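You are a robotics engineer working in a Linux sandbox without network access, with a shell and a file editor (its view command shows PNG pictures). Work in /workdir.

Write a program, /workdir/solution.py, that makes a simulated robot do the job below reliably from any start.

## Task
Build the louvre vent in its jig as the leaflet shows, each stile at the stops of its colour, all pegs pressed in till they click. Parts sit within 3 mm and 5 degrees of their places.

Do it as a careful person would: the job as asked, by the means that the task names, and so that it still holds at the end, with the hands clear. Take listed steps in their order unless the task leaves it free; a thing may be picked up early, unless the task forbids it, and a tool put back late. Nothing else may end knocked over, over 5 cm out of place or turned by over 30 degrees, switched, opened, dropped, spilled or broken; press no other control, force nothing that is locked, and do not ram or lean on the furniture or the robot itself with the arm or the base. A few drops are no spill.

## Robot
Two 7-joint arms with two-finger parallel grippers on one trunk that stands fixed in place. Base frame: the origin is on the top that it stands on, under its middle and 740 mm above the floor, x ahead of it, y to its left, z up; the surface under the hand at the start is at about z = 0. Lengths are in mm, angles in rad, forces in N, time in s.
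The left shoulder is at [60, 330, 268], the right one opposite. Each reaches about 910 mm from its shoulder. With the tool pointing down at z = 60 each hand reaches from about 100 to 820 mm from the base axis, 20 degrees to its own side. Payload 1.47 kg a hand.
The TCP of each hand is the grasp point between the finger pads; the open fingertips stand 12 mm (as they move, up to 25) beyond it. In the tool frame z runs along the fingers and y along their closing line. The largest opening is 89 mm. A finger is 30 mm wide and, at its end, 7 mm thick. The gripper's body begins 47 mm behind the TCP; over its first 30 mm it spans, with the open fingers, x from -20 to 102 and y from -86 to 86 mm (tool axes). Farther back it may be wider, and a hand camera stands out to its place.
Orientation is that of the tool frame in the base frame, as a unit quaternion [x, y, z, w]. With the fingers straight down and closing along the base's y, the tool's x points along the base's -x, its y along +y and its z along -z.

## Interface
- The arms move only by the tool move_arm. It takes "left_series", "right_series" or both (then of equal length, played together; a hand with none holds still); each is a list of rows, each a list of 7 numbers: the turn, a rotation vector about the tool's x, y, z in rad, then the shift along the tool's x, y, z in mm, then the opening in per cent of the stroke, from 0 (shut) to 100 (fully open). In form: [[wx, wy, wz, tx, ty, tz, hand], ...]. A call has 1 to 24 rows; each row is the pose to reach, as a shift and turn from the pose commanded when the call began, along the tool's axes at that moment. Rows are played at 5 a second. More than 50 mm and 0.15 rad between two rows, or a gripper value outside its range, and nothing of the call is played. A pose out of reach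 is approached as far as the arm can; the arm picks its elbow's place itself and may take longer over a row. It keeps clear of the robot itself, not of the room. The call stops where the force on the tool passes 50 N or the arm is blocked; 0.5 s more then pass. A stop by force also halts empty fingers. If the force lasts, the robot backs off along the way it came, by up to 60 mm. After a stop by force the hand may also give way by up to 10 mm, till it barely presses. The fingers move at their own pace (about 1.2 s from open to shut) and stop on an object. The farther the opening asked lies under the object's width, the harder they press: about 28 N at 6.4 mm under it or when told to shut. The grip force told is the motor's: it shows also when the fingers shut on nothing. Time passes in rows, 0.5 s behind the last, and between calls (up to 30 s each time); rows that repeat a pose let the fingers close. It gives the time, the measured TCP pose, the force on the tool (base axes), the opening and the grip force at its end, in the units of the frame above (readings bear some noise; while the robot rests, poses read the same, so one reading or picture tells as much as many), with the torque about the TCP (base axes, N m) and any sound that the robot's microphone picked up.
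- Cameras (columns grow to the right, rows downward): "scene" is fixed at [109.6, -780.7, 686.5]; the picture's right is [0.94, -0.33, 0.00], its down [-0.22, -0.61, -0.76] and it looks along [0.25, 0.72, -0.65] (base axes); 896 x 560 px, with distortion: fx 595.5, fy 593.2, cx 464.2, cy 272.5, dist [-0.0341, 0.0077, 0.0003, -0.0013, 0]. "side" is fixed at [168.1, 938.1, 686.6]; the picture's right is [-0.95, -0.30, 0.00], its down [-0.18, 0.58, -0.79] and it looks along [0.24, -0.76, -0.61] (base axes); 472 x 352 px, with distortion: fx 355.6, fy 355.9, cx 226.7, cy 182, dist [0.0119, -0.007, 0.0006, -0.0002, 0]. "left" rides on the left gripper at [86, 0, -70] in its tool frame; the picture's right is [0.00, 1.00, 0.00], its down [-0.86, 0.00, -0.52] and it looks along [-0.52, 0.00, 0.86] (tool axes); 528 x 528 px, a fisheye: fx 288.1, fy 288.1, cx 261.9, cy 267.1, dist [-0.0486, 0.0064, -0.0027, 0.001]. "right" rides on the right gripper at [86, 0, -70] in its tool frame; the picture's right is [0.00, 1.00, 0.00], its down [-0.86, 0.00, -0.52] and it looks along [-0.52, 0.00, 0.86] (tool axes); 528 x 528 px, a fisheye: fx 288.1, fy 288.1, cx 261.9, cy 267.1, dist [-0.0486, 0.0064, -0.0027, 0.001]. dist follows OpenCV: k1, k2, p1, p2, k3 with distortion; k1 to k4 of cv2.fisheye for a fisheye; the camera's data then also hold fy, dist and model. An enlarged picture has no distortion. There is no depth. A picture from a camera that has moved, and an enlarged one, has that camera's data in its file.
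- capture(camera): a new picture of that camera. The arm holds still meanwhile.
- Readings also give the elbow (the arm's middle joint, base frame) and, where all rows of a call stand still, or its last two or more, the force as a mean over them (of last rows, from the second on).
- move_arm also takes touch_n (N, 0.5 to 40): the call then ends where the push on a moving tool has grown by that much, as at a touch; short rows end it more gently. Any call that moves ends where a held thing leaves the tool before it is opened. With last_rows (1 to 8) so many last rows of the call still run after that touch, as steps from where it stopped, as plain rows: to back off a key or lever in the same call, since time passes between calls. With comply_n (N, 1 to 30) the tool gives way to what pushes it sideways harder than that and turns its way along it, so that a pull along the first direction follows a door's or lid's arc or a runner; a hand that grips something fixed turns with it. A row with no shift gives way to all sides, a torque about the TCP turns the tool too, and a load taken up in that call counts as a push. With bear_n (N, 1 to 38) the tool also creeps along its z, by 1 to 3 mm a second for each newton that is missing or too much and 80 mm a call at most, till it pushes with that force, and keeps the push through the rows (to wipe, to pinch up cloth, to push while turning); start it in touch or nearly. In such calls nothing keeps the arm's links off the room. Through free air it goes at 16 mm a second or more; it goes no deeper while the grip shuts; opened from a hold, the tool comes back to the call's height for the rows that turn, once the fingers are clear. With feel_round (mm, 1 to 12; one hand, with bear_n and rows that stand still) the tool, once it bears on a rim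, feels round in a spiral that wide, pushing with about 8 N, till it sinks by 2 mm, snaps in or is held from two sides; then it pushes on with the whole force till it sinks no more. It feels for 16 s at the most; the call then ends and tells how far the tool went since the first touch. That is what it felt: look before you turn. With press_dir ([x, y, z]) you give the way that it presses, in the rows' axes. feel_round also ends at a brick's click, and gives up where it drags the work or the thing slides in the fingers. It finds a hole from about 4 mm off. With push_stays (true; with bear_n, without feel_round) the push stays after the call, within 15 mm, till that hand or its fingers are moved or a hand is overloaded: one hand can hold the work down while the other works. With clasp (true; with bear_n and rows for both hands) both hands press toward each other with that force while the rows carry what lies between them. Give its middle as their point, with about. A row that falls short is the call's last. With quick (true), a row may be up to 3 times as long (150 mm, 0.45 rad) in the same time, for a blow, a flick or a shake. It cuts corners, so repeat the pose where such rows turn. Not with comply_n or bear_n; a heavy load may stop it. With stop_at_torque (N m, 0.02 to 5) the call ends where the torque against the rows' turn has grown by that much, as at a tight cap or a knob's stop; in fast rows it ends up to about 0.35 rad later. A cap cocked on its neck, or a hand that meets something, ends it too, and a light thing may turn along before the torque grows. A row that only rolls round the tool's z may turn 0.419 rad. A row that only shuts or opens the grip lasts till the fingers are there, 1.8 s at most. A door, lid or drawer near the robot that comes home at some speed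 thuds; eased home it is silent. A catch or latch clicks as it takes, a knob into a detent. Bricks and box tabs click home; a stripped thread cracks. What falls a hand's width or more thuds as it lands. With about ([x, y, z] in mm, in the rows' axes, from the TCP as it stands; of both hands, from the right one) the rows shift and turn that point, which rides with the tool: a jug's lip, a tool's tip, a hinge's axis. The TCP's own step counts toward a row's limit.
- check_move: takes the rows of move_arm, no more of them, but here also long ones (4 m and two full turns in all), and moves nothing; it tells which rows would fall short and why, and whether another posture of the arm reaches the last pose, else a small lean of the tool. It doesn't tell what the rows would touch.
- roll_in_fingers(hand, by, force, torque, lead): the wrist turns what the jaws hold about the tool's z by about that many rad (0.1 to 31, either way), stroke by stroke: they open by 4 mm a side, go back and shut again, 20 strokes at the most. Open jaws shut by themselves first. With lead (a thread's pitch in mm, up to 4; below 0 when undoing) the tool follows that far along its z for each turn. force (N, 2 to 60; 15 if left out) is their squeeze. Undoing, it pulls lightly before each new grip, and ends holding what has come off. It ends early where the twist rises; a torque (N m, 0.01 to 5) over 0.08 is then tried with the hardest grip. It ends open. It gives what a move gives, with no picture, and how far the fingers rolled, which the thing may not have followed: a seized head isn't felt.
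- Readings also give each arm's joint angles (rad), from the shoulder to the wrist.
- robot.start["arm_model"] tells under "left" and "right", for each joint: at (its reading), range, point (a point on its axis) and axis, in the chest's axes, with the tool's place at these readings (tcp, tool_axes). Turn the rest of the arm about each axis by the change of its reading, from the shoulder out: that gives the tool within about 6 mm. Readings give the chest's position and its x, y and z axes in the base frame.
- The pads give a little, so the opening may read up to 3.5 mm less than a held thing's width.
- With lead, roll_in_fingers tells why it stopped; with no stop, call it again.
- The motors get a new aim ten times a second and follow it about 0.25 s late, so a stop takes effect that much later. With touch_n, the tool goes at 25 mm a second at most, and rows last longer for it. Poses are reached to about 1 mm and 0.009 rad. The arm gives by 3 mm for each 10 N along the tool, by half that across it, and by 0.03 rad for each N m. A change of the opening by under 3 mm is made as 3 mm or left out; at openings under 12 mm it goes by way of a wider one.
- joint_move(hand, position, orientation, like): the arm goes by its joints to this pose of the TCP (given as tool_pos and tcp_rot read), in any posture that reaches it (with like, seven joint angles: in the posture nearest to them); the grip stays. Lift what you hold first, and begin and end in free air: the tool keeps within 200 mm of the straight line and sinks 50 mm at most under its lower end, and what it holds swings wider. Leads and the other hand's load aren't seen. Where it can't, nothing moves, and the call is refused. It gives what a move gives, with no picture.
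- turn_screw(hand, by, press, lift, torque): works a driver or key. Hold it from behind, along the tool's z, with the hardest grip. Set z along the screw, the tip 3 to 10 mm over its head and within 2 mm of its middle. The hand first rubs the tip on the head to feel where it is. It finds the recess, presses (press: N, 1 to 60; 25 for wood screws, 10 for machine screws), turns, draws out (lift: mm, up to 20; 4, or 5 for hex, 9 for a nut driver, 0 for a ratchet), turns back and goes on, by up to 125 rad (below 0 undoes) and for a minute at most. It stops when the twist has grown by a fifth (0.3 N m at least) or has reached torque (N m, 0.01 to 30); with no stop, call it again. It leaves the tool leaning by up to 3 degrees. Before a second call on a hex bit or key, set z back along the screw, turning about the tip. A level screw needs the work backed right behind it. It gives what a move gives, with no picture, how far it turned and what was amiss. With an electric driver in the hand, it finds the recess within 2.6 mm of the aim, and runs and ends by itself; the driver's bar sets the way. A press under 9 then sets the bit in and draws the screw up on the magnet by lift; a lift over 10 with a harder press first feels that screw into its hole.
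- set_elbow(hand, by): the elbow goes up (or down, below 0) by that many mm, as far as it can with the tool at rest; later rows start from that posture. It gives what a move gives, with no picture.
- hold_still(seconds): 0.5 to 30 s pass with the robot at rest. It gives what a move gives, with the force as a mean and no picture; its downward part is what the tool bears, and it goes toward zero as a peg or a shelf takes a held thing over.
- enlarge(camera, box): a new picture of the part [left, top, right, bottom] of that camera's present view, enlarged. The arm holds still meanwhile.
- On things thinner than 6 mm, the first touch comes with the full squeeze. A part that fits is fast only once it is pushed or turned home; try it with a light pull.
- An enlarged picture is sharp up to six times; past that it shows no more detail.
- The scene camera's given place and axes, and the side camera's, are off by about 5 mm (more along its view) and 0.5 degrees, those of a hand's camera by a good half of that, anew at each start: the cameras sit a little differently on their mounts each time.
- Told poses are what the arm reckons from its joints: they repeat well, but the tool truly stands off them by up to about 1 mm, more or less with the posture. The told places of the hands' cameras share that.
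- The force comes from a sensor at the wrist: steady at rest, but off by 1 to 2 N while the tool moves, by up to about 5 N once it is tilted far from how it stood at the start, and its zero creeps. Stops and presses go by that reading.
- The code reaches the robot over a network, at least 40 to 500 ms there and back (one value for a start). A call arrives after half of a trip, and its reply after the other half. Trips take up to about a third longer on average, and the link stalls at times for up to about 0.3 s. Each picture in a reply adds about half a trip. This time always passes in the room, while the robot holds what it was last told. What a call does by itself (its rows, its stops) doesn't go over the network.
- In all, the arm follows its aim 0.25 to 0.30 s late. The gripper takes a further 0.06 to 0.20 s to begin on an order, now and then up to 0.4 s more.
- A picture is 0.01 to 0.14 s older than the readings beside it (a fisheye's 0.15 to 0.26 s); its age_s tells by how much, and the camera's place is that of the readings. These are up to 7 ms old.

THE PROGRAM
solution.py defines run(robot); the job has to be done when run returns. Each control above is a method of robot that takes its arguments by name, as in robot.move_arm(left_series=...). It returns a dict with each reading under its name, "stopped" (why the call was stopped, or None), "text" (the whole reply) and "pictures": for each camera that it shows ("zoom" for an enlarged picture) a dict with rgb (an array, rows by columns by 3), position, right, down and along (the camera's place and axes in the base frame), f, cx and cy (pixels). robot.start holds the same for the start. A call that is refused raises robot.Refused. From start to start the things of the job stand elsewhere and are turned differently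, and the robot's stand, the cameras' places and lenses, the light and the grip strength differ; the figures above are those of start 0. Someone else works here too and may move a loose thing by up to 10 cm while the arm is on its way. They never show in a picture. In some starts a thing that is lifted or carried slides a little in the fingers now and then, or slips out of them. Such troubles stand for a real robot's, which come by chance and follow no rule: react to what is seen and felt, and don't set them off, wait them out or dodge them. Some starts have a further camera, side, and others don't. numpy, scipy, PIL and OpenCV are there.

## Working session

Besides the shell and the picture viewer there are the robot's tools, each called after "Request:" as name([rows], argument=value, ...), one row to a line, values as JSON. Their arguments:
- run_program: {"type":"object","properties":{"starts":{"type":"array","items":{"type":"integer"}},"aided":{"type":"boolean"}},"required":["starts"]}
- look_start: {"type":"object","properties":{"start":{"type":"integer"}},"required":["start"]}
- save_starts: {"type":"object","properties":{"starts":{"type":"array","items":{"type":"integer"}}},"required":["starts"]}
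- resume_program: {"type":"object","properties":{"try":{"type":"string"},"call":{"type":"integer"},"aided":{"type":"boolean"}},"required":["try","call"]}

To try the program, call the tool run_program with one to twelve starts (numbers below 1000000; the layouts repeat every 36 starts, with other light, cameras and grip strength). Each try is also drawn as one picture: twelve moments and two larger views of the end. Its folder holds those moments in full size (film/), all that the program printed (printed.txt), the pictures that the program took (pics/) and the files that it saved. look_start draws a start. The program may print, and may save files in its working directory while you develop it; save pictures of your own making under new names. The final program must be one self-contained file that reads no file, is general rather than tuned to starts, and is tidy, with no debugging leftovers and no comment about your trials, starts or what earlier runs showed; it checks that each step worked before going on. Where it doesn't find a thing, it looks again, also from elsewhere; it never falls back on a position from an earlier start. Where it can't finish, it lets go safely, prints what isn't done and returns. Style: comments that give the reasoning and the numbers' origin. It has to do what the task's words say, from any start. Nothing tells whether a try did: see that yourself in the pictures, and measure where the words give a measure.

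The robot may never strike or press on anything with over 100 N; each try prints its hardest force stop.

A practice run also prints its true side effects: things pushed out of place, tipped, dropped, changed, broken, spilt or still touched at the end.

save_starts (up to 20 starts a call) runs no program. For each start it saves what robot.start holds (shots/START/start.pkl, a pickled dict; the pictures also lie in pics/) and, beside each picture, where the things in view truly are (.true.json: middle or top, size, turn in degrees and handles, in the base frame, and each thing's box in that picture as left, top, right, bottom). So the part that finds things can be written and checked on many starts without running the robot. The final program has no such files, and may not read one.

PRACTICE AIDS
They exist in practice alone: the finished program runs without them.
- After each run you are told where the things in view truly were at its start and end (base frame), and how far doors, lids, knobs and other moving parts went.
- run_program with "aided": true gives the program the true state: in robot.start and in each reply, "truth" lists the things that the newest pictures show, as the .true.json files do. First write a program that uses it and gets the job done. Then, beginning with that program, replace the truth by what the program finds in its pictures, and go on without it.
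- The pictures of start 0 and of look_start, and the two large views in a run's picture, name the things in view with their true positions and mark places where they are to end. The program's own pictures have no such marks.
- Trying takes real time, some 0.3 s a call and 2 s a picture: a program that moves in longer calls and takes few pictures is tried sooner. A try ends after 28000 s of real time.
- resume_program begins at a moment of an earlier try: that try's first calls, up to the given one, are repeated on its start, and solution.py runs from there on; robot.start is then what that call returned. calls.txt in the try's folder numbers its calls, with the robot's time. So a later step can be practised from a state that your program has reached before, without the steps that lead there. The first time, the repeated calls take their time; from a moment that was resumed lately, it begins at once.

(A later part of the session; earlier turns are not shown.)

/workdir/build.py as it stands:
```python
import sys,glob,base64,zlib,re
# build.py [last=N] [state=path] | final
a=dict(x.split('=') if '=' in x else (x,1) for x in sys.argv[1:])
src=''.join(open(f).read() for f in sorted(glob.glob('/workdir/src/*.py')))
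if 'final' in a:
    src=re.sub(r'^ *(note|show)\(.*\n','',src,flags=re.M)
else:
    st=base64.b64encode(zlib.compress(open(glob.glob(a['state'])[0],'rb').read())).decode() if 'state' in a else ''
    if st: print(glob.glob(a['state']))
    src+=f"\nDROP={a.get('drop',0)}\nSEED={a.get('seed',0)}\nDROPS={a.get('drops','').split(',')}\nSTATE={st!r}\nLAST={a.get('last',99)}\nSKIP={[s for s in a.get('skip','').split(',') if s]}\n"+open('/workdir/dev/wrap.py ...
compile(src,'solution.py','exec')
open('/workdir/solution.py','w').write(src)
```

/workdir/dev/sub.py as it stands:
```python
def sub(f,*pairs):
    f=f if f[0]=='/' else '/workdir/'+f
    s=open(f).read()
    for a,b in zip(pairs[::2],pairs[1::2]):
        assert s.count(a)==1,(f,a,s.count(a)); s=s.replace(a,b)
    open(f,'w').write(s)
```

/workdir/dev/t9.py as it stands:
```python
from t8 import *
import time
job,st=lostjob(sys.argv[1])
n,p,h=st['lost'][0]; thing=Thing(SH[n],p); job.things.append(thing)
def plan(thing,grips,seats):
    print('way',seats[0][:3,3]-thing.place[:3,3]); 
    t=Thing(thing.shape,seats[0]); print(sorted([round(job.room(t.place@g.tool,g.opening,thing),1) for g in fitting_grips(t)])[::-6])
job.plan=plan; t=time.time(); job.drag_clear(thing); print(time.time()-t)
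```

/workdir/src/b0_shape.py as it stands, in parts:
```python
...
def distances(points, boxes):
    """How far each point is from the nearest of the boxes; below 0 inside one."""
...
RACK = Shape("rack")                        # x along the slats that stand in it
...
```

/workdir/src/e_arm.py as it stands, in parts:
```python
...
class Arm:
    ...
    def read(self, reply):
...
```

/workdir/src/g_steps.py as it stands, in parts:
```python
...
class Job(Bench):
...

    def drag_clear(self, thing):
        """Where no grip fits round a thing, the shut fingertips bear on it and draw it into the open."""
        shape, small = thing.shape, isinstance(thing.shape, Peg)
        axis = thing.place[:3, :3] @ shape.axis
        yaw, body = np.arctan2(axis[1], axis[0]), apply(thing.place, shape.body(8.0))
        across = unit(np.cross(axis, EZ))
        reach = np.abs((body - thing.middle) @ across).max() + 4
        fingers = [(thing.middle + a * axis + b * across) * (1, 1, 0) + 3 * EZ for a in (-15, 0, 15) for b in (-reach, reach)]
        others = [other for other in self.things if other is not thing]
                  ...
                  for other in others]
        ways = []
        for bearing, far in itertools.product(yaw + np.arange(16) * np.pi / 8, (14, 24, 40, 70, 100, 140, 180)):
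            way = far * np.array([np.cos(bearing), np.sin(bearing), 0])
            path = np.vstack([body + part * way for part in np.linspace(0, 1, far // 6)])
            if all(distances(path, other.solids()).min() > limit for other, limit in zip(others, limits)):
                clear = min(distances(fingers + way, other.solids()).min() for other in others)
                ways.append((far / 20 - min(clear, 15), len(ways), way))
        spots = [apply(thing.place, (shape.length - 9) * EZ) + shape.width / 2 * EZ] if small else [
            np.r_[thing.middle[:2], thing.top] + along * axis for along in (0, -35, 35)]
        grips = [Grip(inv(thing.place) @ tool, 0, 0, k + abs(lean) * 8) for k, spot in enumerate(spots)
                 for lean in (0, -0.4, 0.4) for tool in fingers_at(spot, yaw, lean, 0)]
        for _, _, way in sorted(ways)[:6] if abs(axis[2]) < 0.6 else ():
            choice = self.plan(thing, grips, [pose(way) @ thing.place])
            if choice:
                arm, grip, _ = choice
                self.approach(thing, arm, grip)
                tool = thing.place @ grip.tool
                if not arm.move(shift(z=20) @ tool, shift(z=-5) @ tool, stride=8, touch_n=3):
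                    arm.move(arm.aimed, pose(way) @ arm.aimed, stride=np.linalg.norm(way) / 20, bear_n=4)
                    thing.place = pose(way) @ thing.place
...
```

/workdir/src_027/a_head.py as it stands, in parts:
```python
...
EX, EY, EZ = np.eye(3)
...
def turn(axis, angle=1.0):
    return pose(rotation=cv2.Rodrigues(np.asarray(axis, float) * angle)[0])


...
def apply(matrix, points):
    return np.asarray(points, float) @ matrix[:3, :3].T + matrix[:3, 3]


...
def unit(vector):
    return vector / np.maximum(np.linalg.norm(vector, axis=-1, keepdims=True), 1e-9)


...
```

```bash
cd /workdir; cat > /tmp/e1.py <<'EOF'
import sys; sys.path.insert(0,'/workdir/dev')
from sub import sub
s=open('/workdir/src/g_steps.py').read()
a=s.index('    def drag_clear(self, thing):'); b=s.index('        spots = [apply(thing.place, (shape.length - 9)')
s=s[:a]+'''    def ways_out(self, thing):
        """Straight ways over the bench that make room for the fingers beside a thing, the best first."""
        axis, body = thing.place[:3, :3] @ thing.shape.axis, apply(thing.place, thing.shape.body(8.0))
        across = unit(np.cross(axis, EZ))
        reach = np.abs((body - thing.middle) @ across).max() + 4
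        fingers = [(thing.middle + a * axis + b * across) * (1, 1, 0) + 3 * EZ for a in (-15, 0, 15) for b in (-reach, reach)]
        light = [other for other in self.things if not other.fixed or other.shape is RACK]
        solids, fast = self.solids(thing), self.solids(*light)

        def free(way, boxes):
            sunk = [(distances(body + part * way, boxes) < -1.5).sum() for part in np.linspace(0, 1, 12)]
            return max(sunk) <= sunk[0] + 1

        ways = []
        for bearing, far in itertools.product(np.arange(16) * np.pi / 8, (14, 24, 40, 70, 100, 140, 180)):
            heading = apply(turn(EZ, bearing), across)
            if free(far * heading, fast) and free((far - 14) * heading, solids):        # it may nudge light things
                ways.append((far / 20 - min(distances(fingers + far * heading, solids).min(), 15), len(ways), far * heading))
        return [way for _, _, way in sorted(ways)]

    def drag_clear(self, thing):
        """Where no grip fits round a thing, the shut fingertips bear on it and draw it into the open."""
        shape, small = thing.shape, isinstance(thing.shape, Peg)
        axis = thing.place[:3, :3] @ shape.axis
        yaw = np.arctan2(axis[1], axis[0])
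'''+s[b:]
s=s.replace("for _, _, way in sorted(ways)[:6] if abs(axis[2]) < 0.6 else ():","for way in self.ways_out(thing)[:6] if abs(axis[2]) < 0.6 else ():")
open('/workdir/src/g_steps.py','w').write(s)
EOF
python3 /tmp/e1.py; cd dev; python3 t9.py ../runs/028_start7/lost10_420.pkl | sed 's/np.float64//g'; python3 t9.py ../runs/028_start7/lost10_357.pkl | sed 's/np.float64//g'; cd ..; python3 build.py state=/tmp/lost23.pkl last=11
```

```text
way [ 0.11 14.    0.  ]
[(2.9), (1.5), (0.5), (0.3), (0.2), (-0.6), (-5.1), (-6.9), (-9.2), (-10.9)]
way [37.07 15.03  0.  ]
[(2.5), (1.9), (1.4), (1.4), (0.4), (0.3), (-5.8), (-9.3), (-9.6), (-12.2)]
way [-5.26 12.97  0.  ]
[(2.8), (1.5), (0.3), (-0.6), (-0.9), (-1.8), (-4.8), (-6.3), (-9.2), (-10.9)]
way [ 5.45 12.89  0.  ]
[(2.9), (1.8), (0.4), (-0.4), (-0.7), (-0.9), (-5.5), (-6.3), (-9.7), (-11.7)]
way [17.1  16.84  0.  ]
[(3.5), (2.3), (0.4), (-0.9), (-1.3), (-1.9), (-2.7), (-3.5), (-7.9), (-9.7)]
way [-9.82  9.97  0.  ]
[(-0.1), (-0.3), (-2.0), (-3.3), (-3.5), (-5.0), (-5.6), (-6.1), (-6.6), (-10.9)]
8.171984434127808
way [-1.3  99.99  0.  ]
[60, 60, 60, 60, 60, 60, 60, 60, 60, 60]
way [-130.03   51.89    0.  ]
[60, 60, 60, 60, 60, 60, 60, 60, 60, 60]
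way [-139.99   -1.82    0.  ]
[60, 60, 60, 60, 60, 60, 60, 60, 60, (59.9)]
way [-128.64  -55.25    0.  ]
[60, 60, 60, 60, 60, 60, 60, 60, 60, (59.3)]
way [-167.18   66.72    0.  ]
[60, 60, 60, 60, 60, 60, 60, 60, 60, 60]
way [-179.98   -2.33    0.  ]
[60, 60, 60, 60, 60, 60, 60, 60, 60, 60]
8.616628885269165
['/tmp/lost23.pkl']
```

Request:
resume_program(try="027_start7", call=357, aided=true)

```text
start 7: the program ran to its end; ended at 793 s after 103 calls; force stops 0; side effects: none; picture: runs/029_start7/film.png
truly, at the start (base frame, mm): red-marked stile middle [321.0, -176.0, 20.0], turned -4.0 degrees; lapped rail middle [363.0, -305.0, 20.0], turned -85.0 degrees; cover bead middle [443.0, 410.0, 6.0], turned 0.0 degrees; blue-marked stile middle [393.0, -236.0, 20.0], turned -1.0 degrees; lapped rail middle [284.0, -416.0, 20.0], turned 69.0 degrees; cover bead middle [206.0, 409.0, 6.0], turned 174.0 degrees; louvre slat middle [251.0, 330.0, 30.0], turned 79.0 degrees; louvre slat middle [253.0, 300.0, 30.0], turned 79.0 degrees; louvre slat middle [254.0, 270.0, 30.0], turned 79.0 degrees; louvre slat middle [256.0, 240.0, 30.0], turned 79.0 degrees; louvre slat middle [257.0, 210.0, 30.0], turned 79.0 degrees; corner peg middle [435.0, 338.0, 35.0], turned -85.0 degrees; button peg middle [577.0, 350.0, 6.0], turned 130.0 degrees; corner peg middle [438.0, 304.0, 35.0], turned -85.0 degrees; button peg middle [572.0, 295.0, 6.0], turned 152.0 degrees; corner peg middle [441.0, 270.0, 35.0], turned -85.0 degrees
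truly, at the end (base frame, mm): red-marked stile middle [274.0, 16.0, 32.0], turned -90.0 degrees; lapped rail middle [363.0, -305.0, 20.0], turned -85.0 degrees; cover bead middle [443.0, 410.0, 6.0], turned 0.0 degrees; blue-marked stile middle [456.0, 16.0, 32.0], turned -90.0 degrees; lapped rail middle [284.0, -416.0, 20.0], turned 69.0 degrees; cover bead middle [206.0, 409.0, 6.0], turned 174.0 degrees; louvre slat middle [365.0, -57.0, 33.0], turned -90.0 degrees; louvre slat middle [366.0, -21.0, 33.0], turned 90.0 degrees; louvre slat middle [365.0, 15.0, 33.0], turned 90.0 degrees; louvre slat middle [366.0, 51.0, 33.0], turned 90.0 degrees; louvre slat middle [366.0, 87.0, 33.0], turned 90.0 degrees; corner peg middle [435.0, 338.0, 35.0], turned -85.0 degrees; button peg middle [577.0, 350.0, 6.0], turned 130.0 degrees; corner peg middle [438.0, 304.0, 35.0], turned -85.0 degrees; button peg middle [572.0, 295.0, 6.0], turned 152.0 degrees; corner peg middle [441.0, 270.0, 35.0], turned -85.0 degrees
[383] slat 5: the slat had to be drawn into the open
[410] slat 5: the slat had to be turned over
[460] end 11 rail 308s cpu 107s
```

```bash
cd /workdir; grep -v "cand\|fallen " runs/029_start7/notes.txt | cut -c1-170 | head -60
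```

```text
[357] ===== 10 slat 5 0s
[374] take <[133.8  -0.3  -0.6] [35.3 20.4 19.6]> (0, 0, 2)
[380] confirm slat left 0.66 <[-0.7 -0.   0.1] [-0.1  0.   0. ]>
[380]       true-est take [-0.6  0.2 -0.2]
[382] drag [-140.     -1.06    0.  ] <[-0.  -0.2  0. ] [-140.2   -1.1   -2.8]> [ 0.1  0.8 -0.3]
[383] !! slat 5: the slat had to be drawn into the open
[396] take <[  0. 180.   0.] [-28.    0.   26.8]> (np.float64(8.0), np.float64(16.5), np.float64(1.3333333333333333))
[400] confirm slat left 0.83 <[-0.2  0.   0.2] [ 0.3 -0.1 -0. ]>
[400]       true-est take [-0.8  0.6 -1.7]
[402] confirm slat left 0.53 <[-0.4 -0.1 -0.1] [-0.4 -0.3 -0.1]>
[402]       true-est take [-0.5  0.8 -1.4]
[410] !! slat 5: the slat had to be turned over
[414] confirm rail left 0.83 <[-0.4  0.1  0.3] [ 0.8  0.1 -0.9]>
[414]       true-est take [-1.   0.7  1.2]
[431] confirm rail right 0.95 <[ 0.1  0.3 -0.2] [-1.3 -0.3  0.3]>
[431]       true-est take [0.3 0.6 0.5]
[433] take <[  -0.   127.3 -127.3] [-0. 21.  0.]> (np.float64(44.0), np.float64(56.0), np.float64(0.0))
[436] confirm slat right 0.88 <[0.1 0.1 0.4] [ 0.9 -0.5 -0. ]>
[436]       true-est take [ 0.6 -0.   1.9]
[438] confirm slat right 0.84 <[-0.3  0.  -0.3] [0.1 0.9 0. ]>
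[438]       true-est take [ 0.7 -0.   1. ]
[445] held 0.81 <[0.  0.1 0. ] [0.2 0.9 0.5]>
[445] sight 0.66 <[-0.4  0.1  0. ] [ 0.3  0.7 -0.4]>
[445]       true-est held [-0.2 -0.1  0.7]
[447] in <[ 0.1 -0.1  0.3] [ 0.2  3.  46.5]> [1.3 0.6 0.1] True
[456] touch <[ 0.2 -0.1  0. ] [-0.7 -0.1 -0.6]> [-1.9 -0.6  2. ]
[460] sight 0.81 <[-0.2  0.2  0. ] [-0.5 -0.2 -0.8]>
[460]       true-est inspect [ 0.  -0.3  1.1]
[460] inspect slat 0.83 <[ 0.6  0.4 -0.2] [0.  0.1 0.6]> 1.40
[460] !! end 11 rail 308s cpu 107s
```

View /workdir/runs/029_start7/film.png

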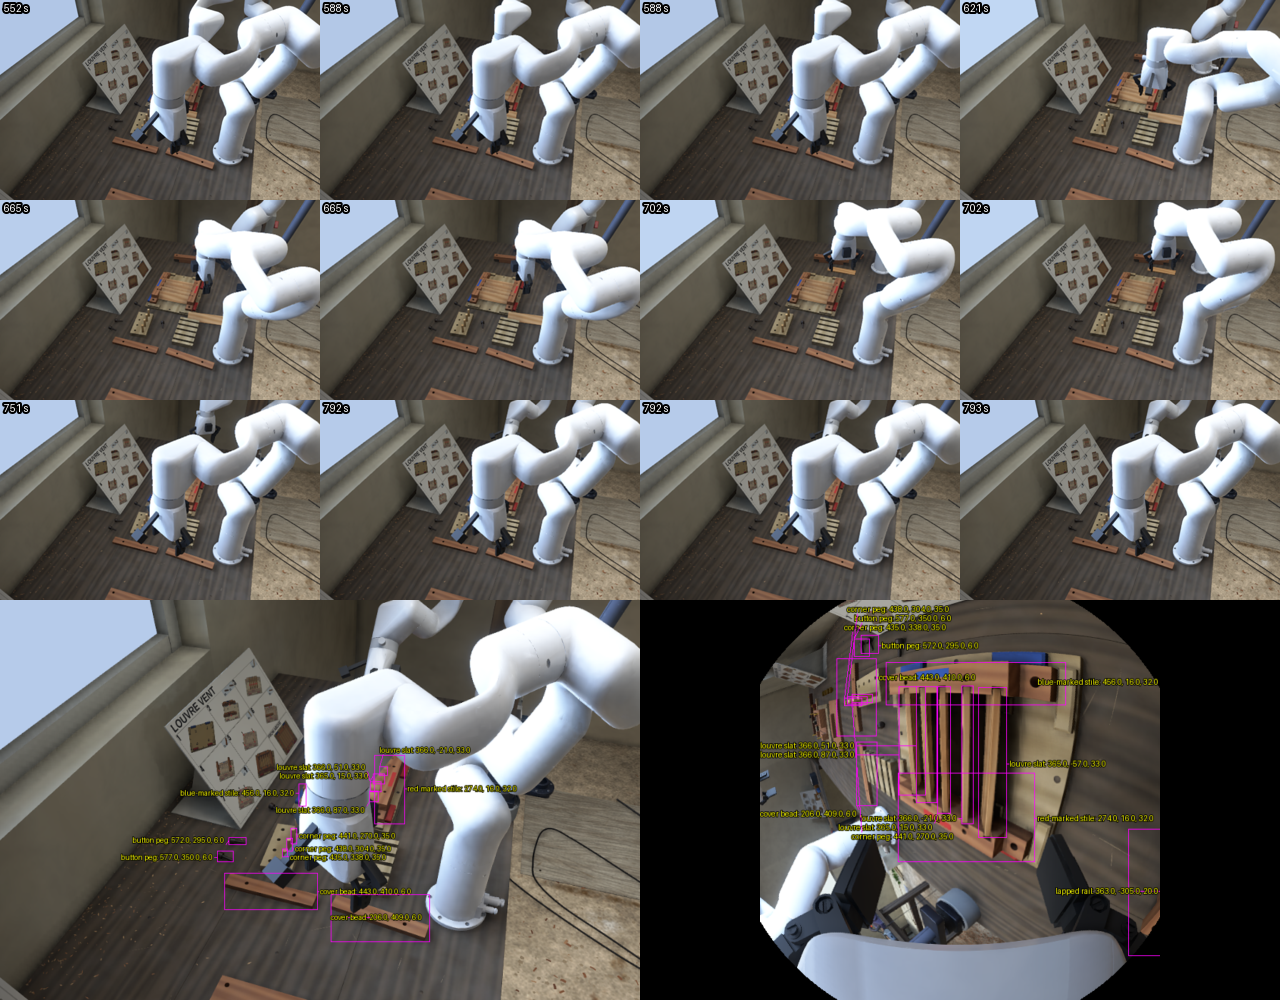

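```bash
cd /workdir; python3 build.py final; wc solution.py; python3 -m pyflakes solution.py 2>&1 | head; python3 build.py; cat stats.py | head -40
```

```text
  2196  14616 116815 solution.py
python3.13: No module named pyflakes
import json,glob,pickle,numpy as np
for s in range(20):
    d=pickle.load(open(f'shots/{s}/start.pkl','rb'))
    T={}
    for f in glob.glob(f'shots/{s}/pics/*.true.json'):
        for t in json.load(open(f))['things']:
            T[(t['name'],tuple(t['centre']))]=t
    print('---',s,list(d['pictures']),d['left_tool_pos'],d['right_tool_pos'],d['chest position'])
    by={}
    for (n,c),t in T.items(): by.setdefault(n,[]).append(f"({c[0]:.0f},{c[1]:.0f},{c[2]:.0f}|{t['yaw']:.0f}"+(f"/{t['tilt']}" if t['tilt'] not in (0,90,79) else '')+")")
    print('  '+'; '.join(n.split()[0][:4]+n.split()[-1][:2]+' '+''.join(v if 'slat' not in n and 'corner' not in n else [v[0],v[-1]]) for n,v in sorted(by.items())))
    if s==1: print({n:t['size'] for (n,c),t in T.items()})
```

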